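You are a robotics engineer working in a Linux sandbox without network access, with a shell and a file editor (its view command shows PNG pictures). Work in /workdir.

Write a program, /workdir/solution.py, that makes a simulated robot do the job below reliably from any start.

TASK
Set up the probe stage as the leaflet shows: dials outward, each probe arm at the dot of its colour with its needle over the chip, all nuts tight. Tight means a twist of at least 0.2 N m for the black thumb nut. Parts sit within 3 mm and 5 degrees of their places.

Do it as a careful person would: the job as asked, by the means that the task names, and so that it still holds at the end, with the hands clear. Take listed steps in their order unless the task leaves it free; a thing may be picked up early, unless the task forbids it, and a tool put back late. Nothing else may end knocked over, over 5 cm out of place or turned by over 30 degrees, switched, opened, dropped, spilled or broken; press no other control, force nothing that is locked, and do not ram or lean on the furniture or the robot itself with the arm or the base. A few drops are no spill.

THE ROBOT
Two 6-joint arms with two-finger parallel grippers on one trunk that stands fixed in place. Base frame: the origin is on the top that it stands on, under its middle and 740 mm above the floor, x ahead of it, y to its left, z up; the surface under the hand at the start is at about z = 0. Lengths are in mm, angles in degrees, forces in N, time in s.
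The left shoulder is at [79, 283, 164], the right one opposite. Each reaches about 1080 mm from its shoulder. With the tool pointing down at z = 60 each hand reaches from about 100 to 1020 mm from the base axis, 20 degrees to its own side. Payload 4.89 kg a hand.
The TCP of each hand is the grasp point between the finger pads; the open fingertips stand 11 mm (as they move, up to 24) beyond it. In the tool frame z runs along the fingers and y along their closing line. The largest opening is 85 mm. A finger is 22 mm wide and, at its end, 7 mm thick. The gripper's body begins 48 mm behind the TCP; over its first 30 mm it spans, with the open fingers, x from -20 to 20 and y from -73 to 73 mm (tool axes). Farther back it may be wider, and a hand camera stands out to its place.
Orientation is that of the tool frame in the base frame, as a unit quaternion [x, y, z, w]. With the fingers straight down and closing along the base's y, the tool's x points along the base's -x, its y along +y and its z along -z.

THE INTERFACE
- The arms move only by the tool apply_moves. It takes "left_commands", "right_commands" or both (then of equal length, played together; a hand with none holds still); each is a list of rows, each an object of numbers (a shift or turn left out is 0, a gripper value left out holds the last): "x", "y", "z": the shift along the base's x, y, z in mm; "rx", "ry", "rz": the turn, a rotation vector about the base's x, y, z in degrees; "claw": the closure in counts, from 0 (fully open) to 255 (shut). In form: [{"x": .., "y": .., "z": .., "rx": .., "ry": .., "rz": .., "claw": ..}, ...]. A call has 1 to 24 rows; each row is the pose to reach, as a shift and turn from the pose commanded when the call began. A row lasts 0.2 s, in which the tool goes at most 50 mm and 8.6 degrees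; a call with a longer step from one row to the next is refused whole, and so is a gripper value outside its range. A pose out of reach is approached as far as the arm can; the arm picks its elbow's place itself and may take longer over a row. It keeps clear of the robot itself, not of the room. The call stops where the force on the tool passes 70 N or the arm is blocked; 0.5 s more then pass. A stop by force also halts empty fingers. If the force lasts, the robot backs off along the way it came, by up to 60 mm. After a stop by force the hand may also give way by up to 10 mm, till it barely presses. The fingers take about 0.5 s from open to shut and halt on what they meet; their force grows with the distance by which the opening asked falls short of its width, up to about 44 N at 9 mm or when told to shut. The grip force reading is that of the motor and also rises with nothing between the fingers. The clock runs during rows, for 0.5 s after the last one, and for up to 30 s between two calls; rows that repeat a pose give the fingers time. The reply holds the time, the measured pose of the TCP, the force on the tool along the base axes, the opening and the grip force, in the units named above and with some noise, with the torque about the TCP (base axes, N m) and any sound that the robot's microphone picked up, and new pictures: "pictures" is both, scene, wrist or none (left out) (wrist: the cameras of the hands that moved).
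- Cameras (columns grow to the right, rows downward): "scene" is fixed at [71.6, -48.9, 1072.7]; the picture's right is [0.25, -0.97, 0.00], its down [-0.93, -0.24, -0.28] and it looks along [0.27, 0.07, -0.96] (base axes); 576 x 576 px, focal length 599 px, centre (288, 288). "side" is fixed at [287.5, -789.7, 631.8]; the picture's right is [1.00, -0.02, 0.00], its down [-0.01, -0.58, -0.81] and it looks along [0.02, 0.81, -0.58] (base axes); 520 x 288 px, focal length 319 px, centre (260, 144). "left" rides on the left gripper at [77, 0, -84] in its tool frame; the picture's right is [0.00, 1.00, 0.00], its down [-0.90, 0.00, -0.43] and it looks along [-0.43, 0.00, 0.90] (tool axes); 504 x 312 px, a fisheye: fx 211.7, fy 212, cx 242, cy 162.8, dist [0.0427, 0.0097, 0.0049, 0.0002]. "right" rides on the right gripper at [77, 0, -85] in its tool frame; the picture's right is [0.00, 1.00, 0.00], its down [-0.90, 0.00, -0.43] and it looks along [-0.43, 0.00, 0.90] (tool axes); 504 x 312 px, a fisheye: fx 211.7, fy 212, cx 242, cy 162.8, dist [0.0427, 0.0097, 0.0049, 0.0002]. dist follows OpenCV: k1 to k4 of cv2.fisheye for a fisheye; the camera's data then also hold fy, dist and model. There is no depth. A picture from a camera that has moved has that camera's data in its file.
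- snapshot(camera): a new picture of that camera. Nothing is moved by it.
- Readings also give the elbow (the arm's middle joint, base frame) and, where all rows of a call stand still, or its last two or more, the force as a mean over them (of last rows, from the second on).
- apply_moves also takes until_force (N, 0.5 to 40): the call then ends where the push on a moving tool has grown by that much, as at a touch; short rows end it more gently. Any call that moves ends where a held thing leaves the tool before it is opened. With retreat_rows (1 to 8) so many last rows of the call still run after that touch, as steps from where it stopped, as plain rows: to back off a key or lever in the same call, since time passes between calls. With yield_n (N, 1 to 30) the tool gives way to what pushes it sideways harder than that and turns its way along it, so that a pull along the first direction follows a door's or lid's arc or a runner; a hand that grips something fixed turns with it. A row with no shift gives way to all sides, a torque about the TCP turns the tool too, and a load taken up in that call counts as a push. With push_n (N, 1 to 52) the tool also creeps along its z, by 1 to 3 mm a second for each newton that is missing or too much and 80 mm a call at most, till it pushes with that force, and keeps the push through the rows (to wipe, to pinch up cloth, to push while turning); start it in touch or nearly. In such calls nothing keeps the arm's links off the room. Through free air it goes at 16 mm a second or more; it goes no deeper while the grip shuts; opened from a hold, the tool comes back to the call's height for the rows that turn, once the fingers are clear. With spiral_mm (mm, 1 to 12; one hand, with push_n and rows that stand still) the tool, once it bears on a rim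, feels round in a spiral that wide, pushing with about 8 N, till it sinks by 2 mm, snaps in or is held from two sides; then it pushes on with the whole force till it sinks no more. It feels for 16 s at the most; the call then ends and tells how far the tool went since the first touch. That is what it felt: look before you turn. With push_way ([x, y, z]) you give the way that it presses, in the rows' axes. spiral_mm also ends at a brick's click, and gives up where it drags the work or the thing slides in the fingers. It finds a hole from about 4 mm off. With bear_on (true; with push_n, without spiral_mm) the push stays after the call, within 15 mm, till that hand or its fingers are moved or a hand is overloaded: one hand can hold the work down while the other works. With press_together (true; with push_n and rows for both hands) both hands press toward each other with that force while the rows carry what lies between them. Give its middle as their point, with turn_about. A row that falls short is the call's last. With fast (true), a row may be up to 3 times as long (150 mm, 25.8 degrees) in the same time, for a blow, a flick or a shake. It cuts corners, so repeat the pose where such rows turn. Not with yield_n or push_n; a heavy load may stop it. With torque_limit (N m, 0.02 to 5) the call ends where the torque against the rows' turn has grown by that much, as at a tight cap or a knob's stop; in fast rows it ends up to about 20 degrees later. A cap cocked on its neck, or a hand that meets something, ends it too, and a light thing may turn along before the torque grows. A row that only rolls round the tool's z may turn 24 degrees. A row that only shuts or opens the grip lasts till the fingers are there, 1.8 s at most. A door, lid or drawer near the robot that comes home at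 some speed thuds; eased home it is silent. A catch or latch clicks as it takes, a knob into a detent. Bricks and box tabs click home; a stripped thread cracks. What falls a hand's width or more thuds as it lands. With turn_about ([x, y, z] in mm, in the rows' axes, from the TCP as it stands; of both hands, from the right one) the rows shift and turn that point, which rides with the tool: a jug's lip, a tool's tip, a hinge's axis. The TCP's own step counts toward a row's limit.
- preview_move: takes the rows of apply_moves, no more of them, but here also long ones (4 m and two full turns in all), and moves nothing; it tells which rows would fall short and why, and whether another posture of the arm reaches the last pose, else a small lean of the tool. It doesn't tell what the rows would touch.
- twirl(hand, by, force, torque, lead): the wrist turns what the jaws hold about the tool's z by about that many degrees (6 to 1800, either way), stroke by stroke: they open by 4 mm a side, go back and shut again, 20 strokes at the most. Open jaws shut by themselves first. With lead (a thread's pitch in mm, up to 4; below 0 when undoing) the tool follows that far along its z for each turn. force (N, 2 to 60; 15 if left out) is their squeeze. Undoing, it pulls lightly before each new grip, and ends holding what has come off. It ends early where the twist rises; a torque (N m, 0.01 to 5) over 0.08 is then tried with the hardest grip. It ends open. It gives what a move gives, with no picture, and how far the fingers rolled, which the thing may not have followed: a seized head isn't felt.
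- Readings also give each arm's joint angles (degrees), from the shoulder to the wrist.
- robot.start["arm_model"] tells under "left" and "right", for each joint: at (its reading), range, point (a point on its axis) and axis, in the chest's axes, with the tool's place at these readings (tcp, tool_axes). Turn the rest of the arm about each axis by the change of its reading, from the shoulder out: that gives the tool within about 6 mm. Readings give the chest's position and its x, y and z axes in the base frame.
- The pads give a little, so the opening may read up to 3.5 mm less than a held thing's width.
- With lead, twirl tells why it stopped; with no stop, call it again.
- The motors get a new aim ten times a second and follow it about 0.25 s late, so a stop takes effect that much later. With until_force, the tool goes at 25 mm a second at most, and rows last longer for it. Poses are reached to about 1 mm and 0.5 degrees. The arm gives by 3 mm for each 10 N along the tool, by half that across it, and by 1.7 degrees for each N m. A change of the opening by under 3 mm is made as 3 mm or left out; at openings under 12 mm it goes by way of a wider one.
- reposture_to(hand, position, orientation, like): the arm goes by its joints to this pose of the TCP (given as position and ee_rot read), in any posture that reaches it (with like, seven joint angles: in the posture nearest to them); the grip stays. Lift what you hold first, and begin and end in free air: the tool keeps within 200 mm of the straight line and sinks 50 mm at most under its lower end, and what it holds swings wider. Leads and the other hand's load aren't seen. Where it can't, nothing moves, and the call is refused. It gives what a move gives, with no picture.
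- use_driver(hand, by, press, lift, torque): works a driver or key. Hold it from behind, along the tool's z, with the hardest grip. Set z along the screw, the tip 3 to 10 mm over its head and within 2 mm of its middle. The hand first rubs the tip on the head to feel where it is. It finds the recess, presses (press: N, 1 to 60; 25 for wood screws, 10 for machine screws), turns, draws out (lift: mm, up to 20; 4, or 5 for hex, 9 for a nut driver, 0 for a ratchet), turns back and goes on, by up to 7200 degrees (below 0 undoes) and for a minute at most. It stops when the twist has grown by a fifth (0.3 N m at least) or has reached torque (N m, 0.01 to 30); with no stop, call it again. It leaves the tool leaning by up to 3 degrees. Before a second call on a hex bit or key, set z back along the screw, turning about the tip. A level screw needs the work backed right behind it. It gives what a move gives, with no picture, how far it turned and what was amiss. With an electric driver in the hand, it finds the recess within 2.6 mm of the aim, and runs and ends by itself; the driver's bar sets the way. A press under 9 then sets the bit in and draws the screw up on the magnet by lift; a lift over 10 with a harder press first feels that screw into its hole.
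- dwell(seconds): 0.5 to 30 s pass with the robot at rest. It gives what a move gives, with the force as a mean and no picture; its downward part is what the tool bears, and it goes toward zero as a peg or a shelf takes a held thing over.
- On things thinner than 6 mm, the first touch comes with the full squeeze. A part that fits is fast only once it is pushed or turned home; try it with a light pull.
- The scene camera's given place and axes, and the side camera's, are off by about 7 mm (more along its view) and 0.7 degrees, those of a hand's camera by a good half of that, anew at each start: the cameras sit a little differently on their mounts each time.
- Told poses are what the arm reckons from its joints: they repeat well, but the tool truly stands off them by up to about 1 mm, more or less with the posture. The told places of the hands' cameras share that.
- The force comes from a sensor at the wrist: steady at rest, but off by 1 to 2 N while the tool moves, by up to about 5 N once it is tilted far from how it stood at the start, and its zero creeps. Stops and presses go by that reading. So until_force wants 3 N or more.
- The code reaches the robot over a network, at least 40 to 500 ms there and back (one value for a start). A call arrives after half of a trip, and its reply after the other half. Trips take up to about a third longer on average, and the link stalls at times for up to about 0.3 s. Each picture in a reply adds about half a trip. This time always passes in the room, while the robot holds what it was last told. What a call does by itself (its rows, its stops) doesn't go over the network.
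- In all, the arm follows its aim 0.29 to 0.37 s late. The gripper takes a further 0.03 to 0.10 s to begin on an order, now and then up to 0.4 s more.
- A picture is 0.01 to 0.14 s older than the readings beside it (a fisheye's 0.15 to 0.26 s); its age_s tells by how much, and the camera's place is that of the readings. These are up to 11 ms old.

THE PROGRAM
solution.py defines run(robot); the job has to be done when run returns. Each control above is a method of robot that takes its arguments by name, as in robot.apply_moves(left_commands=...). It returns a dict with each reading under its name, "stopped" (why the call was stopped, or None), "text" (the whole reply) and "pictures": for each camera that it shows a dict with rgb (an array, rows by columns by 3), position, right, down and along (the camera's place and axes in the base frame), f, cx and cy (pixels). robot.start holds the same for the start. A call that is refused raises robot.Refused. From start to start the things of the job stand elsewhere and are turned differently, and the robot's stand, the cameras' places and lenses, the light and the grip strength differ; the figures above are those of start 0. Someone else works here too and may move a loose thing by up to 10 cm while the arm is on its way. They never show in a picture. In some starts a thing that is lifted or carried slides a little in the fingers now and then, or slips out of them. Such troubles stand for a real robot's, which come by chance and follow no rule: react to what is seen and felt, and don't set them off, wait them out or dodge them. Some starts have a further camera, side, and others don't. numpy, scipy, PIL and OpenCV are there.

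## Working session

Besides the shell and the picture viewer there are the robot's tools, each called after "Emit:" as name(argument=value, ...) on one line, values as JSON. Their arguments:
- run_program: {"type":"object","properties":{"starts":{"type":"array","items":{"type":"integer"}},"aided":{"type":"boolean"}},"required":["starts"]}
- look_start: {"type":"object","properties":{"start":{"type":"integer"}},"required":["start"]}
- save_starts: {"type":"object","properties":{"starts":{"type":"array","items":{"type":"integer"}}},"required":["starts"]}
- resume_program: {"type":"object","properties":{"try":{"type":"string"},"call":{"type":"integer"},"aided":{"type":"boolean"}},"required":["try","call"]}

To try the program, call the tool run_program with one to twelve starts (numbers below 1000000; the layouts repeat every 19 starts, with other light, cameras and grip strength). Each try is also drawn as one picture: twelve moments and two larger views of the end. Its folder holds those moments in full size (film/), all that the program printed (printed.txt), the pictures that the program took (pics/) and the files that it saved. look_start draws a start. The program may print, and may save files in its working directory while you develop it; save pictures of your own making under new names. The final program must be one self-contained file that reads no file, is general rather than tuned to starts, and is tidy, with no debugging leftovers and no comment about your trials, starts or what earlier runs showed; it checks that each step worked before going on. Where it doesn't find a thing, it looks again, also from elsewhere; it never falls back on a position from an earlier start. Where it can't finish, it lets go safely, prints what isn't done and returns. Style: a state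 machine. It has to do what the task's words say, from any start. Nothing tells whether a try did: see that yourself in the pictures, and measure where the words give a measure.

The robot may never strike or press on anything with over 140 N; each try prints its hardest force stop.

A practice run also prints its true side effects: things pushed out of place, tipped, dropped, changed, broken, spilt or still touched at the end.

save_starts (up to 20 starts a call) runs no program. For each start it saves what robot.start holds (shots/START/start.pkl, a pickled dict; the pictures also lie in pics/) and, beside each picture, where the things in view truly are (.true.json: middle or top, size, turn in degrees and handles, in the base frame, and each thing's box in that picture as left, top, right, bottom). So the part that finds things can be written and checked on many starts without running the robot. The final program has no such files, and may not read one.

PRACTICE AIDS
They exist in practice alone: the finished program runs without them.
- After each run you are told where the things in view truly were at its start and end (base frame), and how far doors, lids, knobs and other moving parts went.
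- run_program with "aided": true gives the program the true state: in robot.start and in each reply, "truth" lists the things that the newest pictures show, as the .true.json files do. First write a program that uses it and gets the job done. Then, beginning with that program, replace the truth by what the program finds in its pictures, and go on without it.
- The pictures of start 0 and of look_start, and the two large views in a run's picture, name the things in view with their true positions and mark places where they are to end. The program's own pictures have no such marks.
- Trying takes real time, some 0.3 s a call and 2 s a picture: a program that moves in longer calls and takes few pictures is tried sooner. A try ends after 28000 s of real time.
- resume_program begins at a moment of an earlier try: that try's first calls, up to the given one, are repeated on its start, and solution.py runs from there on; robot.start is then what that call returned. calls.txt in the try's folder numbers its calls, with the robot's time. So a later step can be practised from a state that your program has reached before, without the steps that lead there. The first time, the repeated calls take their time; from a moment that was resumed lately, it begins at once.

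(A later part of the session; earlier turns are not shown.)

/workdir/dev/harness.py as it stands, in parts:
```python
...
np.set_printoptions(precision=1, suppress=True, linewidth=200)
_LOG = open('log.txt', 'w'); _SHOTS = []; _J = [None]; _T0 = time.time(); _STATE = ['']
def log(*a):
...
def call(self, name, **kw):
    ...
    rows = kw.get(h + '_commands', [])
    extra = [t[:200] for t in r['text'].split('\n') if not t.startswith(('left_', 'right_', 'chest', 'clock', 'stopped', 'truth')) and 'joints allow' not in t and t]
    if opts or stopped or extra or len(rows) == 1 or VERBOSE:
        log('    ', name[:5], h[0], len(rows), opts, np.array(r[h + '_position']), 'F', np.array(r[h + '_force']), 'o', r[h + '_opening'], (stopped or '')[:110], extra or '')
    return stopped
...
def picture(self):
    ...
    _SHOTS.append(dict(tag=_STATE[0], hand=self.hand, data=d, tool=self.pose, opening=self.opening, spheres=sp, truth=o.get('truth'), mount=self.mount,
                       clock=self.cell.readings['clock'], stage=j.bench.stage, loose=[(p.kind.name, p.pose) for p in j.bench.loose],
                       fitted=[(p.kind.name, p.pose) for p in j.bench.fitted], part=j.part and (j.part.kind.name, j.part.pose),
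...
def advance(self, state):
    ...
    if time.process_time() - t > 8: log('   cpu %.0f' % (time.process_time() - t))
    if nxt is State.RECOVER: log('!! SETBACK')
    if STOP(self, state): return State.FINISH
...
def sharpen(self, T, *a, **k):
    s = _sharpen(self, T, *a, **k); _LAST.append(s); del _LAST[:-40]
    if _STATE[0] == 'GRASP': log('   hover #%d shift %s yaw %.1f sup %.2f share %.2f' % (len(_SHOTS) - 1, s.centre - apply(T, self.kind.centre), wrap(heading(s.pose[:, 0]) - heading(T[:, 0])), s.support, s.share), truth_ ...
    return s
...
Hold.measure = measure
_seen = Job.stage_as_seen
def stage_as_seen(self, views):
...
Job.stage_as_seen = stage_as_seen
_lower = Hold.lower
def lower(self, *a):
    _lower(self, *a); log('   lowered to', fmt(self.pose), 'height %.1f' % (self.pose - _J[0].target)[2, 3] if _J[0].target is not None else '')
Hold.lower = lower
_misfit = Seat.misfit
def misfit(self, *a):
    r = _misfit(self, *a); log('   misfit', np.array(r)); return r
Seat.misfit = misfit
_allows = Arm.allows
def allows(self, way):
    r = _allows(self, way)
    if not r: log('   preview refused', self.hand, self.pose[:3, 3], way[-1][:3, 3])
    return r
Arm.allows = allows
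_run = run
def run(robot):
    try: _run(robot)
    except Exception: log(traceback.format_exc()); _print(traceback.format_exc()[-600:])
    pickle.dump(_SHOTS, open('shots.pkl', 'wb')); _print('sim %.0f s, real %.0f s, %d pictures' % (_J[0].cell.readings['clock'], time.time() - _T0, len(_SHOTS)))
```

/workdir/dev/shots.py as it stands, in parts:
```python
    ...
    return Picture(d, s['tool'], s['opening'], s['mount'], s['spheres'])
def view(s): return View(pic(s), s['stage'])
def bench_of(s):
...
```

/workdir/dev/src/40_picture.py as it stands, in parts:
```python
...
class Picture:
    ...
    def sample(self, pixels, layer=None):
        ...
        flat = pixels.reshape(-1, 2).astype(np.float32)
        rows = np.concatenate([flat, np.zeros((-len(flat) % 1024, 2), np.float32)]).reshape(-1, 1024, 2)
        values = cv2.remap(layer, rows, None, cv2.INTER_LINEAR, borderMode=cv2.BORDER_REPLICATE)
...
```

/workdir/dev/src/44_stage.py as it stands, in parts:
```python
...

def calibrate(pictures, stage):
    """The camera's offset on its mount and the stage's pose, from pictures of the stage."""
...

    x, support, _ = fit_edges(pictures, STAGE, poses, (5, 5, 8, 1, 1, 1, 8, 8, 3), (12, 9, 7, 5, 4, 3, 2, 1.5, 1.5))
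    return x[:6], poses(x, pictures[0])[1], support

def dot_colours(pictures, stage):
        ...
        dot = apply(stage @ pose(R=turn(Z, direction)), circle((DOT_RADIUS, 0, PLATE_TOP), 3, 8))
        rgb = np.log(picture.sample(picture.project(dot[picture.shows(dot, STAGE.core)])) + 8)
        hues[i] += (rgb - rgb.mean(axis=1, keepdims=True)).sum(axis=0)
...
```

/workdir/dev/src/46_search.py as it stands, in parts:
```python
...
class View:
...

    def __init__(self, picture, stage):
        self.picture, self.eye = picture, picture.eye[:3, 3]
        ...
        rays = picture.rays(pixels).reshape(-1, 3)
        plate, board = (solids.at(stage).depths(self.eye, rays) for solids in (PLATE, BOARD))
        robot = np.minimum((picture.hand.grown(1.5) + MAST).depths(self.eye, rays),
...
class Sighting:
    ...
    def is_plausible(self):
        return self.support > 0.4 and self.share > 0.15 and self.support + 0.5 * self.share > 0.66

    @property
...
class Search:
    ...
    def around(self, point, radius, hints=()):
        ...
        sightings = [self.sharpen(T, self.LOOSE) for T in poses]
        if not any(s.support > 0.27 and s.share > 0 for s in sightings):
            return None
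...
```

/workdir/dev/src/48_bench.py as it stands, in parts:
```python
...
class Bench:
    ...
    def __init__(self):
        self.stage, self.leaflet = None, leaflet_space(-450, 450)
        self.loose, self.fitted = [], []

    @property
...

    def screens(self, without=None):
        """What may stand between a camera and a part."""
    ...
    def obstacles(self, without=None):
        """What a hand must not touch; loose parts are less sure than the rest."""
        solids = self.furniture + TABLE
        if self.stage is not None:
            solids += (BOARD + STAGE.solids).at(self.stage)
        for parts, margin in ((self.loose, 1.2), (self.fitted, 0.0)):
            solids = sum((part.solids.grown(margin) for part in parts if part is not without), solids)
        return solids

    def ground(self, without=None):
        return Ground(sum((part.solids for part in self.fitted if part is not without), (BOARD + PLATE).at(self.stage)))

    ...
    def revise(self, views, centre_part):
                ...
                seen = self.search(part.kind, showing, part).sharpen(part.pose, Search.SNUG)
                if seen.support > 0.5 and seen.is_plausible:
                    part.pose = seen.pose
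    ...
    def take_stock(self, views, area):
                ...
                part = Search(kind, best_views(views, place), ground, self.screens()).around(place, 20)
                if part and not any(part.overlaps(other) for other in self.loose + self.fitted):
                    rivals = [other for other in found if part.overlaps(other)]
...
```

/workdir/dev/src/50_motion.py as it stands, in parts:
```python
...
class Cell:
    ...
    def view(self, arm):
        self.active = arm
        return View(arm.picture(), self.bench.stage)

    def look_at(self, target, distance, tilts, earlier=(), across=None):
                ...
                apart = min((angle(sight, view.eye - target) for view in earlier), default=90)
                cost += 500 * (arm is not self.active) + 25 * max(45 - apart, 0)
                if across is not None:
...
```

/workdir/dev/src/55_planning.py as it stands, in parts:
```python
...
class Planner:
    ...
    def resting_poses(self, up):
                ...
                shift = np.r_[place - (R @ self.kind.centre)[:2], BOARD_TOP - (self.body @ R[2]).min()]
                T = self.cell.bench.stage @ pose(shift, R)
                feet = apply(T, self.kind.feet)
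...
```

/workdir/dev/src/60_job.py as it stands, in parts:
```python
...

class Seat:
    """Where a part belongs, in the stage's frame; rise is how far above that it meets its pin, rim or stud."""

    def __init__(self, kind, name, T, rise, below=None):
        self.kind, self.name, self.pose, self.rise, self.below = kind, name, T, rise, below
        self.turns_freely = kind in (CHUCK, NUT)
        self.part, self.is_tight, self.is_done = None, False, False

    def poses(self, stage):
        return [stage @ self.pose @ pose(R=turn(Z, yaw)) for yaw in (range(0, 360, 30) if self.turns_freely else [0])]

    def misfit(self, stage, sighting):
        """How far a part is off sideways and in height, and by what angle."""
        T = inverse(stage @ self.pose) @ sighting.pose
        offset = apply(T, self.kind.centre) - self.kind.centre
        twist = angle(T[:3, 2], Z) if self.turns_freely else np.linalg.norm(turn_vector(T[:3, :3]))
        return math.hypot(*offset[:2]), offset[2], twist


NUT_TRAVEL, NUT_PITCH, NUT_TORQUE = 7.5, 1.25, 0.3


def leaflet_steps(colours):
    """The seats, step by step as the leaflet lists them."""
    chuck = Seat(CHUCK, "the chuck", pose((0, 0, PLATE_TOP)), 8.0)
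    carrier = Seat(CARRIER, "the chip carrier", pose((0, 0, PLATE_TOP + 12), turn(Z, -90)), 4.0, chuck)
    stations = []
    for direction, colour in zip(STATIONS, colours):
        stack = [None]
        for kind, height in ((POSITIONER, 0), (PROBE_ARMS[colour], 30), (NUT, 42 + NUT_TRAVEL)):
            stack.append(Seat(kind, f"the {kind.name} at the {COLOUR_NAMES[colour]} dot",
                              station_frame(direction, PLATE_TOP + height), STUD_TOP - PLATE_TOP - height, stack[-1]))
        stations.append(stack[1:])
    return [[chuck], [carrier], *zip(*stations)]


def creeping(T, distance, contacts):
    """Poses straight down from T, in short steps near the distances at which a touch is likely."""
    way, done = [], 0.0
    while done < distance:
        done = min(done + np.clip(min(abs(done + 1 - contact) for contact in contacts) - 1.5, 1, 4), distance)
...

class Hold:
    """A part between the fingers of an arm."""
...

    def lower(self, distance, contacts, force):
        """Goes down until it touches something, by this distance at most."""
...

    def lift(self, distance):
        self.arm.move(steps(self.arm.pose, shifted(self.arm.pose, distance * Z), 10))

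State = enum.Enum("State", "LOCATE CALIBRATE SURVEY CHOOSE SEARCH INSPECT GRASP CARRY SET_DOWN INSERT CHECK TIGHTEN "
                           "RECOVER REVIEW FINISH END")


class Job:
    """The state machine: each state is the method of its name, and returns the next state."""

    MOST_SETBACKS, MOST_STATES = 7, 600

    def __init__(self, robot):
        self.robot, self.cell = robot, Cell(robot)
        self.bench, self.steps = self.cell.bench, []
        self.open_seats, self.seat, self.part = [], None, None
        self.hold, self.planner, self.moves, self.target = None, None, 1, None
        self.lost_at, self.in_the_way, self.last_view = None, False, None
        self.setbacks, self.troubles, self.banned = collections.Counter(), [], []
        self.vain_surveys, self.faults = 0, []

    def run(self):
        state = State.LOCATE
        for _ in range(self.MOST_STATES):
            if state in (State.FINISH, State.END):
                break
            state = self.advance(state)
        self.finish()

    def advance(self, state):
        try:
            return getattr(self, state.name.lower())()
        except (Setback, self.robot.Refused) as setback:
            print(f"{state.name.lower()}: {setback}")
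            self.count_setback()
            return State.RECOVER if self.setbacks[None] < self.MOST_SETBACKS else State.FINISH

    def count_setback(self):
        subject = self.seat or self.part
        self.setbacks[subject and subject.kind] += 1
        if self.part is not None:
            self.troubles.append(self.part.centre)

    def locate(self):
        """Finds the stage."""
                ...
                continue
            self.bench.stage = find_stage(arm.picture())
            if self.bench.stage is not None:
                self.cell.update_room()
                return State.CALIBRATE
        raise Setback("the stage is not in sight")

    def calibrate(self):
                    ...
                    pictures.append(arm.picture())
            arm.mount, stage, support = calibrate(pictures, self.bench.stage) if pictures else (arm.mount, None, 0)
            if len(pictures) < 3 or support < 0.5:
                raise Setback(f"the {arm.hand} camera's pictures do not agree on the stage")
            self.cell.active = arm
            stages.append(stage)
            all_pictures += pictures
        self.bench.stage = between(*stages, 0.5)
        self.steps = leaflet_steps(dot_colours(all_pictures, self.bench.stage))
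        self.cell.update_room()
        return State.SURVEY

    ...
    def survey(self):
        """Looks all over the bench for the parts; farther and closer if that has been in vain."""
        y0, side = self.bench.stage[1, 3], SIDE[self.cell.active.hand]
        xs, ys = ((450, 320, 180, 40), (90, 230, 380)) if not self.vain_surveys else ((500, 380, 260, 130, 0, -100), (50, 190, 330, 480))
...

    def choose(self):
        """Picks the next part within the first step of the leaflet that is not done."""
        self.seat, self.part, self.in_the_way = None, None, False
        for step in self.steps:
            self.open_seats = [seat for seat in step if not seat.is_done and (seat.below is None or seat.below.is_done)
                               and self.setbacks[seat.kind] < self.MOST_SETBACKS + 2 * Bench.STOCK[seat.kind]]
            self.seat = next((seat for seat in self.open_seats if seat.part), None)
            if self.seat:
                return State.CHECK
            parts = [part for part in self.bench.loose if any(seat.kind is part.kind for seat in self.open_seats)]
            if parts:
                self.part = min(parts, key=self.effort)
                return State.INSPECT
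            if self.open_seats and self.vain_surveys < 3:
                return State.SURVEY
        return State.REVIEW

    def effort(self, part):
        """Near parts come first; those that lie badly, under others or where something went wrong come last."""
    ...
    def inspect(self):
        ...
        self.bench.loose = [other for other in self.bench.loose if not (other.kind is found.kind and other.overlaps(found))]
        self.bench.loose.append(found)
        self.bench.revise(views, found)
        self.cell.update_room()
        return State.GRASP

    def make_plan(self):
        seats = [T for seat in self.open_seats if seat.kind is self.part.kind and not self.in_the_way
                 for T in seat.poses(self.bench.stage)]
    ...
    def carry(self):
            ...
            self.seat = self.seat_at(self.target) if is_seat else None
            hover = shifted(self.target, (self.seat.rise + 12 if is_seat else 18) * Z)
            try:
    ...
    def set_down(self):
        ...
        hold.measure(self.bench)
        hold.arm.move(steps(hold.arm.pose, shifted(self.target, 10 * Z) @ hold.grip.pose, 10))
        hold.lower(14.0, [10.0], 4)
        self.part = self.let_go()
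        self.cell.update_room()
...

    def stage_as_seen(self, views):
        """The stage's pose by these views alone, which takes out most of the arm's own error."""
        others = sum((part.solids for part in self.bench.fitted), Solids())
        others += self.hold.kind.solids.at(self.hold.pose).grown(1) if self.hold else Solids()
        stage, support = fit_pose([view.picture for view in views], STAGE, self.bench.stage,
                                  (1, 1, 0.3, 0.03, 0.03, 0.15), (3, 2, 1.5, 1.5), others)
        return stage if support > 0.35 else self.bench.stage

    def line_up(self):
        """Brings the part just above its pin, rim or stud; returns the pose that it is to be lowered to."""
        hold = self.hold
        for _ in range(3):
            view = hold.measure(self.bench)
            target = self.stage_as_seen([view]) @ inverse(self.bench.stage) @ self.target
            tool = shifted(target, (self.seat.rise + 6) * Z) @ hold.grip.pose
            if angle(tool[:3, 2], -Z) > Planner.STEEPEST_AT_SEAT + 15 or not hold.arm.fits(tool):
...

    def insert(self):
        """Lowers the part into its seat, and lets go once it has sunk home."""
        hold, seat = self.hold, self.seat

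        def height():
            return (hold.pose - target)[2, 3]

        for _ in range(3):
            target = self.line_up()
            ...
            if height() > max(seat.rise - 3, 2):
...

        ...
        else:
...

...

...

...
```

View /tmp/v.png

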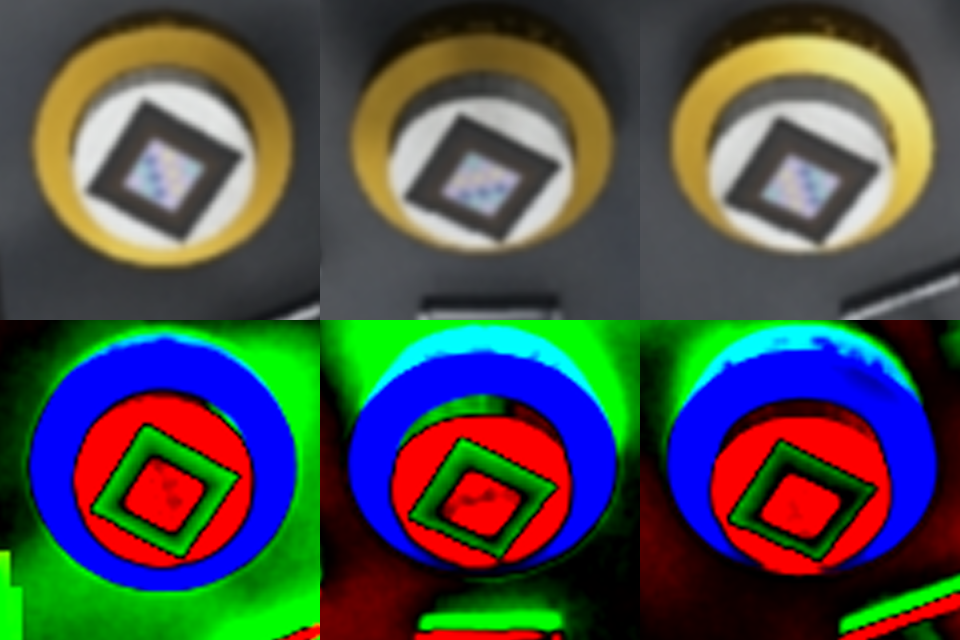

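```bash
cd /workdir; python3 - <<'EOF'
import sys; sys.path.insert(0,'dev')
from ed import *
sub('40_picture.py','np.zeros((-len(flat) % 1024, 2), np.float32)','np.zeros((1024 - len(flat) % 1024, 2), np.float32)')
sub('44_stage.py','picture.shows(dot, STAGE.core)','picture.shows(dot, STAGE.core.at(stage))')
sub('46_search.py','''        return self.support > 0.4 and self.share > 0.15 and self.support + 0.5 * self.share > 0.66
''','''        """Good enough where the part is expected."""
        return self.support > 0.33 and self.support + 0.5 * self.share > 0.6

    @property
    def is_convincing(self):
        """Good enough anywhere."""
        return self.support > (0.4 if self.share > 0.15 else 0.75) and self.support + 0.5 * self.share > 0.66
''')
sub('46_search.py','s.support > 0.27 and s.share > 0 for s','s.support > (0.27 if s.share > 0 else 0.55) for s')
sub('48_bench.py','if seen.support > 0.5 and seen.is_plausible:','if seen.support > 0.5 and seen.is_convincing:')
sub('48_bench.py','if part and not any(','if part and part.is_convincing and not any(')
# stage and board apart
sub('48_bench.py','''        self.stage, self.leaflet = None, leaflet_space(-450, 450)
        self.loose, self.fitted = [], []
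''','''        self.stage, self.board, self.leaflet = None, None, leaflet_space(-450, 450)
        self.loose, self.fitted = [], []

    def place_stage(self, T):
        """Notes where the stage stands; what is fitted moves with it, and the board stays where it was."""
        T = pose((*T[:2, 3], 0), turn(Z, heading(T[:, 0])))
        for part in self.fitted:
            part.pose = T @ inverse(self.stage) @ part.pose
        self.stage = T
''')
sub('48_bench.py','solids += (BOARD + STAGE.solids).at(self.stage)','solids += BOARD.at(self.board) + STAGE.solids.at(self.stage)')
sub('48_bench.py','''        return Ground(sum((part.solids for part in self.fitted if part is not without), (BOARD + PLATE).at(self.stage)))''',
'''        fitted = (part.solids for part in self.fitted if part is not without)
        return Ground(sum(fitted, BOARD.at(self.board) + PLATE.at(self.stage)))''')
sub('46_search.py','def __init__(self, picture, stage):','def __init__(self, picture, bench):')
sub('46_search.py','plate, board = (solids.at(stage).depths(self.eye, rays) for solids in (PLATE, BOARD))','plate, board = (solids.depths(self.eye, rays) for solids in (PLATE.at(bench.stage), BOARD.at(bench.board)))')
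sub('50_motion.py','View(arm.picture(), self.bench.stage)','View(arm.picture(), self.bench)')
sub('55_planning.py','T = self.cell.bench.stage @ pose(shift, R)','T = self.cell.bench.board @ pose(shift, R)')
sub('50_motion.py','cost += 500 * (arm is not self.active) + 25 * max(45 - apart, 0)',
 'cost += 450 * (arm is not self.active) + 3 * max(-SIDE[arm.hand] * T[1, 3] - 40, 0) + 25 * max(45 - apart, 0)')
sub('dev/shots.py',"def view(s): return View(pic(s), s['stage'])","def view(s): return View(pic(s), bench_of(s))")
EOF
python3 -c "
import json;d=json.load(open('/workdir/shots/0/pics/000_scene.true.json'));d=d if isinstance(d,list) else d.get('things',d);print([(t['name'],t.get('centre'),t.get('size')) for t in d if not any(k in t['name'] for k in ('positioner','nut','arm'))])" 2>&1 | cut -c1-1200; dev/show.sh runs/010_start1 200 | tail -32; cat dev/t20.py | head -60
```

```text
[('brass chuck', [409.0, 230.0, 16.0], [54.0, 54.0, 16.0]), ('chip carrier', [462.0, -235.0, 16.0], [36.0, 36.0, 15.0]), ('probe stage leaflet', [603.0, -9.0, 133.0], [420.0, 193.0, 265.0]), ('pink kit board', [325.0, -10.0, 8.0], [760.0, 320.0, 16.0])]
1363.3 plan 1 left lean 15/15 yaw -98 tip [ 0.6 -1.1 4. ] cost 0 slack 14
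1380.8 hover #140 shift [-0.6 0.8 -0. ] yaw -0.0 sup 0.79 share 0.98 | err [0. 1.1 1.2] yaw -38/5 tilt 0/0
1385.5 apply l 10 {uf: 6} [ 168.2 -325.2 36.8] F [-0.2 0. 0.1] o 39.9 
1386.8 apply l 1 {} [ 168.1 -325.1 36.7] F [-0.7 -0.2 -0.1] o 25.1 
1388.5 CARRY thumb nut #141
1388.5 in hand #141 fit 0 shift [-0. -0.6 0.2] turn [-0.1 1.6 0. ] sup 0.79 | err [-0.1 1.4 1.1] yaw -38/5 tilt 2/0
1392.8 INSERT the thumb nut at the green dot #142
1392.8 in hand #142 fit 0 shift [-0.1 -0.6 0.4] turn [-0.1 1.4 0. ] sup 0.85 | err [-0. 1.1 1.6] yaw -32/11 tilt 0/1
1392.8 stage [-1.9 -0.9 -0.3 0. 0. 0.2]
1397.0 apply l 11 {uf: 7} [229.6 -76.2 108.2] F [-0.5 0.3 -0.3] o 25.1 TOUCH 7
1397.0 lowered to [228.7 -81.6 81. ] yaw -31.7 tilt 0.3 height 5.5
1402.2 apply l 2 {'push_n': 9, 'spiral_mm': 5, 'push_way': [0, 0, -1]} [228.9 -73.9 102.4] F [-0.4 -0.3 0.2] o 24.8 stopped in row 2 (left hand): it sank and bears again, or is held from two sides; th
1404.1 apply l 3 {uf: 7} [228.9 -73.9 102.4] F [-0.4 0.1 0.2] o 24.8 TOUCH 3
1404.1 lowered to [228.2 -79.6 75.3] yaw -31.7 tilt 0.4 height -0.2
1405.4 apply l 1 {} [228.9 -73.9 102.4] F [-0.4 0.1 -0.3] o 39.9 
1407.3 CHECK the thumb nut at the green dot #144
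1411.6 seen in [143, 144] [227.8 -80.6 74.1] yaw -29.1 tilt 0.0 sup 0.77 share 0.58 lead 156 | err [-0.2 -0.6 0.1] yaw -29/15 tilt 0/0
1411.6 stage [-2. -0.8 -0.3 -0. 0. 0.2]
1411.6 misfit [ 0.2 -1.2 0. ]
1411.6 TIGHTEN the thumb nut at the green dot #145
1417.2 apply l 9 {uf: 6} [229. -79.9 103.3] F [0.7 0.3 0.2] o 39.9 
1478.6 twirl l 0 {'by': 1200, 'force': 15, 'torque': 0.3, 'lead': 1.25} [228. -80.2 100.4] F [ 0. -0.1 -1. ] o 38.9 ['fingers rolled: 930.0', 'strokes: 6']
1539.6 twirl l 0 {'by': 1200, 'force': 15, 'torque': 0.3, 'lead': 1.25} [228.5 -80.7 97.2] F [ 0.2 -0.7 -0.8] o 38.9 ['fingers rolled: 900.0', 'strokes: 6']
1575.2 twirl l 0 {'by': 1200, 'force': 15, 'torque': 0.3, 'lead': 1.25} [228. -80.2 95.7] F [ 0.1 0.4 -0.5] o 39.3 the twist at the wrist rose to the torque asked for ['fingers rolled: 310.0', 'stroke
1576.3 apply l 1 {} [228. -80.2 95.7] F [ 0.1 0.3 -0.4] o 39.3 
1578.2 CHECK the thumb nut at the green dot #146
1582.6 seen in [145, 146] [227.4 -80.4 67.5] yaw -119.5 tilt 0.0 sup 0.76 share 0.31 lead 183 | err [-0.6 -0.4 -0.5] yaw -120/-1 tilt 0/0
1582.6 stage [-2.2 -0.6 -0.4 -0. 0. 0.1]
1582.6 misfit [ 0.1 -7.6 0. ]
1582.6 REVIEW #147
1588.4 apply r 1 {} [ 24.9 -811.8 369.8] F [-0.3 -0.2 -0.3] o 85.1 
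1588.4 !! The probe stage is set up and all nuts are tight.
import pickle,glob,sys,time,os
for f in sorted(glob.glob('dev/src/*.py')): exec(compile(open(f).read(),f,'exec'))
exec(open('dev/mock.py').read())
K=int(sys.argv[1]); exec(open('dev/harness.py').read().replace("open('log.txt'","open('/tmp/mock%d.txt'"%K).replace("pickle.dump(_SHOTS, open('shots.pkl', 'wb')); ",""))
KIND={'brass chuck':CHUCK,'chip carrier':CARRIER,'probe positioner':POSITIONER,'black thumb nut':NUT,**{k.name:k for k in PROBE_ARMS.values()}}
class World(Mock):
    def __init__(s,k):
        super().__init__(k); s.stage=pose((273,[t for t in s.truth if 'board' in t['name']][0]['centre'][1],0)); s.parts=[]; s.held=None
        g=Ground(BOARD.at(s.stage))
        for t in s.truth:
            if t['name'] not in KIND: continue
            kind=KIND[t['name']]; best=None
            for d in range(0,360,15):
                R=turn(turn(Z,d)@X,t['tilt'])
                if t['tilt']>60: R=turn(X,90*(1 if d<180 else -1))
                R=turn(Z,t['yaw']-heading(R[:,0]))@R; T=pose(t['centre']-R@_MID[kind],R)
                f=apply(T,kind.feet); gap=abs((f[:,2]-g.under(f)).min())
                if best is None or gap<best[0]: best=gap,T
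            T=best[1]; f=apply(T,kind.pieces[0][0].surface(3.)); T[2,3]-=min((f[:,2]-g.under(f)).min(),0)
            s.parts.append(Sighting(kind,T))
    def tool(s,h): return pose(s.r[h+'_position'],Rotation.from_quat(s.r[h+'_ee_rot']).as_matrix())
    def apply_moves(s,**kw):
        h='left' if 'left_commands' in kw else 'right'; rows=kw[h+'_commands']; j=_J[0]; stopped=None
        super().apply_moves(**kw)
        if s.held and 'claw' not in rows[-1]:
            if s.held[0]==h:
                s.held[1].pose=s.tool(h)@s.held[2]
                if 'until_force' in kw:
                    d=j.target[2,3]-s.held[1].pose[2,3]
                    if d>0: s.r[h+'_position'][2]+=d; s.held[1].pose=s.tool(h)@s.held[2]; stopped='touch'
        elif rows[-1].get('claw')==255:
            p=min(s.parts,key=lambda p:np.linalg.norm(p.centre-apply(s.tool(h),(0,0,20)))); s.held=(h,p,inverse(s.tool(h))@p.pose)
            y=apply(s.held[2],p.kind.pieces[0][0].surface(2.))[:,1]; s.r[h+'_opening']=y.max()-y.min()
        elif s.held and s.held[0]==h: s.held=None
        return dict(s.r,stopped=stopped,text='')
    def twirl(s,hand,**kw):
        p=min(s.parts,key=lambda p:np.linalg.norm(p.centre-apply(s.tool(hand),(0,0,20)))); p.pose=shifted(p.pose,-7.5*Z); s.r[hand+'_position'][2]-=7.5
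        return dict(s.r,stopped='the twist at the wrist rose to the torque asked for',text='')
    def snapshot(s,camera): return dict(super().snapshot(camera),truth=None)
W=World(K)
if len(sys.argv)>2: exec(sys.argv[2])
find_stage=lambda p:W.stage
calibrate=lambda ps,st:(np.zeros(6),W.stage,.8)
dot_colours=lambda *a:(RED,YELLOW,GREEN,BLUE)
fit_pose=lambda ps,m,T,*a:(T.copy(),.7)
class View:
    def __init__(s,p,st): s.picture,s.eye=p,p.eye[:3,3]
def take_stock(self,views,area):
    for p in W.parts:
        if self.missing(p.kind)>0 and not any(np.linalg.norm(p.centre-o.centre)<8 for o in self.loose+self.fitted): self.loose.append(Sighting(p.kind,p.pose.copy()))
Bench.take_stock=take_stock
def fl(self,v): y=[t for t in W.truth if 'leaflet' in t['name']][0]['centre'][1]; self.leaflet=leaflet_space(y-240,y+240)
Bench.find_leaflet=fl
def near(kind,c): return Sighting(kind,min((p for p in W.parts if p.kind is kind),key=lambda p:np.linalg.norm(p.centre-c)).pose.copy(),.7)
_sharpen=lambda self,T,*a,**k:near(self.kind,apply(T,self.kind.centre))
Search.around=lambda self,c,*a:near(self.kind,c)
t0=time.time(); run(W); _print(K,'calls',W.n,'cpu %.0f'%(time.time()-t0))
```

```bash
cd /workdir; grep -c "NOT SEEN" runs/010_start*/log.txt; python3 - <<'EOF'
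import sys; sys.path.insert(0,'dev')
from ed import *
f='60_job.py'
cut(f,'class Seat:','class Hold:','''class Seat:
    """Where a part belongs, in the stage's frame; ledges are the heights over it at which the part may catch."""

    def __init__(self, kind, name, T, ledges):
        self.kind, self.name, self.pose, self.ledges = kind, name, T, ledges
        self.turns_freely = kind in (CHUCK, NUT)
        self.part, self.is_tight, self.is_done = None, False, False

    def poses(self, stage):
        return [stage @ self.pose @ pose(R=turn(Z, yaw)) for yaw in (range(0, 360, 30) if self.turns_freely else [0])]

    def misfit(self, stage, part):
        """How far a part is off sideways and in height, and by what angle."""
        T = inverse(stage @ self.pose) @ part.pose
        offset = apply(T, self.kind.centre) - self.kind.centre
        twist = angle(T[:3, 2], Z) if self.turns_freely else np.linalg.norm(turn_vector(T[:3, :3]))
        return math.hypot(*offset[:2]), offset[2], twist

    def holds(self, stage, part):
        if part is None or part.kind is not self.kind:
            return False
        aside, above, twist = self.misfit(stage, part)
        if self.kind is NUT:
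            return aside < 2.5 and -NUT_TRAVEL - 2.5 < above < 3.5 and twist < 10
        return aside < 2.3 and abs(above) < 2.3 and twist < 4.5


NUT_TRAVEL, NUT_PITCH, NUT_TORQUE = 7.5, 1.25, 0.3
THREAD_END = 69.0


def leaflet_steps(colours):
    """The seats, step by step as the leaflet lists them."""
    chuck = Seat(CHUCK, "the chuck", pose((0, 0, PLATE_TOP)), [8.0])
    carrier = Seat(CARRIER, "the chip carrier", pose((0, 0, PLATE_TOP + 12), turn(Z, -90)), [4.0])
    stations = []
    for direction, colour in zip(STATIONS, colours):
        stack = ((POSITIONER, PLATE_TOP, [PLATE_TOP + 6]), (PROBE_ARMS[colour], PLATE_TOP + 30, [PLATE_TOP + 34]),
                 (NUT, PLATE_TOP + 42 + NUT_TRAVEL, []))
        stations.append([Seat(kind, f"the {kind.name} at the {COLOUR_NAMES[colour]} dot", station_frame(direction, z),
                              [level - z for level in (STUD_TOP, THREAD_END, *guides) if level > z])
                         for kind, z, guides in stack])
    return [[chuck], [carrier], *zip(*stations)]


def creeping(T, height, ledges):
    """Poses from a height straight down to a little under T, in short steps where a touch is likely."""
    way = []
    while height > -3.5:
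        height -= np.clip(min(abs(height - 1 - ledge) for ledge in (*ledges, 0)) - 1.5, 1, 4)
        way.append(shifted(T, height * Z))
    return way


''')
cut(f,'    def lower(self, distance','    def lift(self','''    def height_over(self, target):
        return self.pose[2, 3] - target[2, 3]

    def lower(self, target, ledges, force):
        """Takes the part straight down toward a pose until it touches something."""
        self.arm.follow(creeping(target @ self.grip.pose, self.height_over(target), ledges), until_force=force)
        if not self.is_firm:
            raise Setback(f"the {self.kind.name} has left the fingers")

    def sink(self, target, ledges):
        """Lowers the part and feels its way past what it catches on; tells whether it got home."""
        for _ in range(len(ledges) + 1):
            self.lower(target, ledges, 7)
            caught_at = self.height_over(target)
            if caught_at < min(ledges[-1] / 2 + 0.2, 3):
                return True
            self.arm.cell.call("apply_moves", **self.arm.rows([self.arm.pose] * 2),
                               push_n=9, spiral_mm=5, push_way=[0, 0, -1])
            if self.height_over(target) > caught_at - 1.5:
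                break
            target = shifted(self.pose, -self.height_over(target) * Z)
        return False

''')
cut(f,'State = enum.Enum','    def locate(self):','''State = enum.Enum("State", "LOCATE CALIBRATE SURVEY CHOOSE SEARCH INSPECT GRASP CARRY SET_DOWN INSERT CHECK TIGHTEN "
                           "RECOVER REVIEW FINISH")


class Job:
    """The state machine: each state is the method of its name, and returns the next state."""

    MOST_SETBACKS, MOST_SURVEYS, MOST_STATES = 12, 3, 600

    def __init__(self, robot):
        self.robot, self.cell = robot, Cell(robot)
        self.bench, self.steps = self.cell.bench, []
        self.open_seats, self.seat, self.part = [], None, None
        self.hold, self.planner, self.moves, self.target = None, None, 1, None
        self.stage_in_doubt, self.lost_at, self.in_the_way, self.last_view = True, None, False, None
        self.setbacks, self.surveys, self.troubles, self.banned = 0, 0, [], []

    def run(self):
        state = State.LOCATE
        try:
            for _ in range(self.MOST_STATES):
                state = self.advance(state)
                if state is State.FINISH:
                    break
        finally:
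            self.finish()

    def advance(self, state):
        try:
            return getattr(self, state.name.lower())()
        except (Setback, self.robot.Refused) as setback:
            print(f"{state.name.lower()}: {setback}")
            self.count_setback()
            return State.RECOVER if self.setbacks < self.MOST_SETBACKS else State.FINISH

    def count_setback(self):
        """Counts the setbacks since the last part was fitted, and notes where they came about."""
        self.setbacks += 1
        if self.part is not None:
            self.troubles.append(self.part.centre)

''')
sub(f,'''            self.bench.stage = find_stage(arm.picture())
            if self.bench.stage is not None:
                self.cell.update_room()
''','''            stage = find_stage(arm.picture())
            if stage is not None:
                self.bench.place_stage(stage)
                self.cell.update_room()
''')
sub(f,'''            arm.mount, stage, support = calibrate(pictures, self.bench.stage) if pictures else (arm.mount, None, 0)
            if len(pictures) < 3 or support < 0.5:
                raise Setback(f"the {arm.hand} camera's pictures do not agree on the stage")
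            self.cell.active = arm
''','''            if len(pictures) < 3:
                raise NoWay(f"the {arm.hand} camera cannot look at the stage from enough sides")
            mount, stage, support = calibrate(pictures, self.bench.stage, self.bench.fitted_solids())
            if support < 0.45:
                raise Setback(f"the {arm.hand} camera's pictures do not agree on the stage")
            self.cell.active, arm.mount = arm, mount
''')
sub(f,'''        self.bench.stage = between(*stages, 0.5)
        self.steps = leaflet_steps(dot_colours(all_pictures, self.bench.stage))
        self.cell.update_room()
''','''        self.bench.place_stage(between(*stages, 0.5))
        if not self.steps:
            self.bench.board = self.bench.stage
            self.steps = leaflet_steps(dot_colours(all_pictures, self.bench.stage))
        self.stage_in_doubt = False
        self.cell.update_room()
''')
s=open('dev/src/'+f).read().replace('self.vain_surveys','self.surveys').replace('y0, side = self.bench.stage[1, 3]','y0, side = self.bench.board[1, 3]'); open('dev/src/'+f,'w').write(s)
cut(f,'    def choose(self):','    def effort(','''    def choose(self):
        """Picks the next part within the first step of the leaflet that is not done."""
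        self.seat, self.part, self.in_the_way = None, None, False
        open_steps = ([seat for seat in step if not seat.is_done] for step in self.steps)
        self.open_seats = next(filter(None, open_steps), [])
        if not self.open_seats:
            return State.REVIEW
        self.seat = next((seat for seat in self.open_seats if seat.part), None)
        if self.seat:
            return State.CHECK
        parts = [part for part in self.bench.loose if any(seat.kind is part.kind for seat in self.open_seats)]
        if parts:
            self.part = min(parts, key=self.effort)
            return State.INSPECT
        return State.SURVEY if self.surveys < self.MOST_SURVEYS else State.FINISH

''')
sub(f,'''        self.bench.loose.append(found)
        self.bench.revise(views, found)
''','''        self.bench.loose.append(found)
        self.seat = next((seat for seat in self.open_seats if seat.holds(self.bench.stage, found)), None)
        if self.seat:
            self.seat.part = found
            return State.CHECK
        self.bench.revise(views, found)
''')
sub(f,'(self.seat.rise + 12 if is_seat else 18)','(self.seat.ledges[0] + 12 if is_seat else 18)')
sub(f,'''        hold.arm.move(steps(hold.arm.pose, shifted(self.target, 10 * Z) @ hold.grip.pose, 10))
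        hold.lower(14.0, [10.0], 4)
''','''        hold.arm.move(steps(hold.arm.pose, shifted(self.target, 10 * Z) @ hold.grip.pose, 10))
        hold.lower(self.target, [], 4)
''')
cut(f,'    def stage_as_seen(','    def line_up(','''    def stage_as_seen(self, views):
        """The stage's pose by these views alone, which takes out most of the arm's own error."""
        others = self.bench.fitted_solids() + (self.hold.kind.solids.at(self.hold.pose).grown(1) if self.hold else Solids())
        stage, support = fit_pose([view.picture for view in views], STAGE, self.bench.stage,
                                  (1.5, 1.5, 0.3, 0.03, 0.03, 0.4), (4, 3, 2, 1.5, 1.5), others)
        if support < 0.33:
            self.stage_in_doubt = True
            raise Setback("the stage is not where it was")
        return stage

''')
sub(f,'(self.seat.rise + 6) * Z','(self.seat.ledges[0] + 6) * Z')
cut(f,'    def insert(self):','    def tighten(self):','''    def insert(self):
        """Lowers the part into its seat, and lets go once it has sunk home."""
        hold, seat = self.hold, self.seat
        for _ in range(3):
            target = self.line_up()
            if hold.sink(target, seat.ledges):
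                seat.part = self.let_go()
                self.last_view = self.cell.view(hold.arm)
                return State.CHECK
            hold.lift(max(seat.ledges[0] + 10 - hold.height_over(target), 5))
        raise Setback(f"{seat.name} does not go into its place")

    def check(self):
        """Sees whether the part sits as it should; if not, it counts as loose again."""
        seat, bench = self.seat, self.bench
        views, self.last_view = [self.last_view] if self.last_view else [], None
        found = self.look_closely(seat.part, views)
        stage = self.stage_as_seen(views)
        bench.place_stage(stage)
        bench.forget(seat.part)
        if not seat.holds(stage, found):
            self.lost_at, seat.part, seat.is_tight = None if found else seat.part.centre, None, False
            bench.loose += [found] if found else []
            raise Setback(f"{seat.name} does not sit as it should")
        above = seat.misfit(stage, found)[1] if seat.kind is NUT else 0.0
        seat.part = Sighting(seat.kind, shifted(bench.stage @ seat.pose, above * Z))
        bench.fitted.append(seat.part)
        self.cell.update_room()
        if seat.kind is NUT and not (seat.is_tight and above < 2.3 - NUT_TRAVEL):
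            return State.TIGHTEN
        seat.is_done, self.setbacks, self.surveys, self.banned = True, 0, 0, []
        return State.CHOOSE

    def reach_nut(self):
        """Puts the open fingers of one hand round the nut on its stud; returns the arm."""
        place = apply(self.seat.part.pose, (0, 0, 5 + fingertip(26)))
        options = []
        for arm, yaw in itertools.product(self.cell.arms.values(), range(0, 360, 30)):
            sweep = [tool_pose(place, yaw + roll) for roll in range(-120, 121, 60)]
            options.append((arm.cramp(sweep, margin=-180) + 10 * (arm is not self.cell.active) + arm.cramp(sweep[2:3], 20)
                            + 0.02 * abs(wrap(yaw - lean_and_yaw(arm.pose)[1])), arm, sweep))
        for cost, arm, sweep in sorted(options, key=lambda option: option[0])[:4]:
            try:
                arm.travel(backed(sweep[2], 30), opening=40, then=sweep[2:3], beside=sweep)
            except NoWay:
                continue
            search = self.bench.search(NUT, [self.cell.view(arm)], self.seat.part)
            nut = search.sharpen(self.seat.part.pose, (1.5, 1.5, 0.2, 0.1, 0.1, 0.1), (3, 2, 1.5, 1.5))
            if not nut.is_plausible:
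                raise Setback(f"{self.seat.name} is not where it was seen")
            tool = shifted(sweep[2], (nut.centre - self.seat.part.centre) * [1, 1, 0])
            if arm.follow(steps(arm.pose, tool, 4) + [tool], until_force=6):
                raise Setback("the fingers touched something on their way to the nut")
            return arm
        raise NoWay(f"no hand can get at {self.seat.name}")

''')
sub(f,'''        for _ in range(3):
            stopped = self.cell.call("twirl"''','''        for _ in range(6):
            stopped = self.cell.call("twirl"''')
sub(f,'''        if not self.steps:
            return State.LOCATE
        return State.CHOOSE''','''        if self.stage_in_doubt:
            return State.LOCATE
        return State.CHOOSE''')
sub(f,'''        hold.lower(hold.pose[2, 3] + 10, [25.0], 4)
''','''        height = apply(hold.pose, hold.kind.feet)[:, 2].min()
        hold.lower(shifted(hold.pose, -height * Z), [BOARD_TOP, PLATE_TOP], 4)
''')
cut(f,'    def review(self):','    def finish(self):','''    def review(self):
        """Takes a last look at the chip carrier and at the nuts, which hold all the rest."""
        for seat in (*self.steps[1], *self.steps[-1]):
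            views = []
            found = self.look_closely(seat.part, views)
            seat.is_done = seat.holds(self.stage_as_seen(views), found)
        return State.FINISH

''')
sub('44_stage.py','def calibrate(pictures, stage):','def calibrate(pictures, stage, others):')
sub('44_stage.py','''    x, support, _ = fit_edges(pictures, STAGE, poses, (5, 5, 8, 1, 1, 1, 8, 8, 3), (12, 9, 7, 5, 4, 3, 2, 1.5, 1.5))''',
'''    x, support, _ = fit_edges(pictures, STAGE, poses, (5, 5, 8, 1, 1, 1, 8, 8, 3),
                              (12, 9, 7, 5, 4, 3, 2, 1.5, 1.5), others)''')
sub('48_bench.py','''    def screens(self''','''    def fitted_solids(self, without=None):
        return sum((part.solids for part in self.fitted if part is not without), Solids())

    def screens(self''')
sub('48_bench.py','''        fitted = (part.solids for part in self.fitted if part is not without)
        return Ground(sum(fitted, BOARD.at(self.board) + PLATE.at(self.stage)))''','''        return Ground(BOARD.at(self.board) + PLATE.at(self.stage) + self.fitted_solids(without))''')
sub('48_bench.py','''        for parts, margin in ((self.loose, 1.2), (self.fitted, 0.0)):
            solids = sum((part.solids.grown(margin) for part in parts if part is not without), solids)
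        return solids
''','''        loose = (part.solids.grown(1.2) for part in self.loose if part is not without)
        return sum(loose, solids + self.fitted_solids(without))
''')
sub('48_bench.py','''        solids = self.furniture + TABLE
        if self.stage is not None:
            solids += BOARD.at(self.board) + STAGE.solids.at(self.stage)
''','''        solids = self.furniture + TABLE + BOARD.at(self.board) + STAGE.solids.at(self.stage)
''')
# harness
h='dev/harness.py'
sub(h,"stage=j.bench.stage,","stage=j.bench.stage, board=j.bench.board,")
cut(h,'_seen = Job.stage_as_seen','_lower = Hold.lower','''_fit_pose = fit_pose
def fit_pose(pictures, model, T, *a):
    r = _fit_pose(pictures, model, T, *a)
    if _STATE[0] != 'LOCATE': log('   stage', r[0][:3, 3], 'd', difference(T, r[0])[[0, 1, 5]], 'sup %.2f' % r[1])
    return r
_calibrate = calibrate
def calibrate(*a):
    r = _calibrate(*a); log('   mount', r[0], 'stage', fmt(r[1]), 'sup %.2f' % r[2]); return r
''')
cut(h,'def lower(self, *a):','Hold.lower = lower','''def lower(self, T, *a):
    _lower(self, T, *a); log('   lowered: off', (self.pose - T)[:3, 3], 'yaw %.1f' % wrap(heading(self.pose[:, 0]) - heading(T[:, 0])), 'target', T[:3, 3])
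''')
sub(h,'''    r = _misfit(self, *a); log('   misfit', np.array(r)); return r''','''    r = _misfit(self, *a)
    if _STATE[0] != 'INSPECT': log('   misfit', np.array(r))
    return r''')
cut(h,'def allows(self, way):','Arm.allows = allows','''def allows(self, way):
    r = _allows(self, way)
    if not r:
        picked = sorted(set(np.linspace(0, len(way) - 1, 24).round().astype(int)))
        try: t = self.cell.robot.preview_move(**self.rows([way[i] for i in picked]))["text"]
        except Exception as e: t = str(e)
        log('   preview refused', self.hand, self.pose[:3, 3], way[-1][:3, 3], 'other', self.other.pose[:3, 3], t[:300].replace('\\n', ' '))
    return r
''')
sub(h,"if _STATE[0] == 'GRASP': log(","if _STATE[0] in ('GRASP', 'TIGHTEN'): log(")
sub(h,"if nxt is State.RECOVER: log('!! SETBACK')","if nxt is State.RECOVER: _N[0] += 1")
sub(h,"_STATE = ['']","_STATE = ['']; _N = [0]")
sub(h,"for t in r['text'].split('\\n')","for t in r['text'].split('\\n')")
sub(h,"(stopped or '')[:110]","(stopped or '')[:200]")
open('dev/stop_early.py','w').write("def STOP(job, state): return (job.cell.readings['clock'] > 3200 or _N[0] >= 10) and state in (State.CHOOSE, State.RECOVER)\n")
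sub('dev/t20.py','calibrate=lambda ps,st:','calibrate=lambda ps,st,o:')
EOF
dev/build.sh harness stop_early; for k in 0 8; do timeout 200 python3 dev/t20.py $k; done; grep -c . /tmp/mock0.txt; grep '!!' /tmp/mock0.txt /tmp/mock8.txt
```

```text
runs/010_start0/log.txt:0
runs/010_start1/log.txt:0
runs/010_start2/log.txt:0
2446 solution.py
The probe stage is set up and all nuts are tight.
sim 812 s, real 16 s, 158 pictures
0 calls 313 cpu 16
The probe stage is set up and all nuts are tight.
sim 830 s, real 16 s, 168 pictures
8 calls 331 cpu 16
351
/tmp/mock0.txt: 811.8 !! The probe stage is set up and all nuts are tight.
/tmp/mock8.txt: 829.6 !! The probe stage is set up and all nuts are tight.
```

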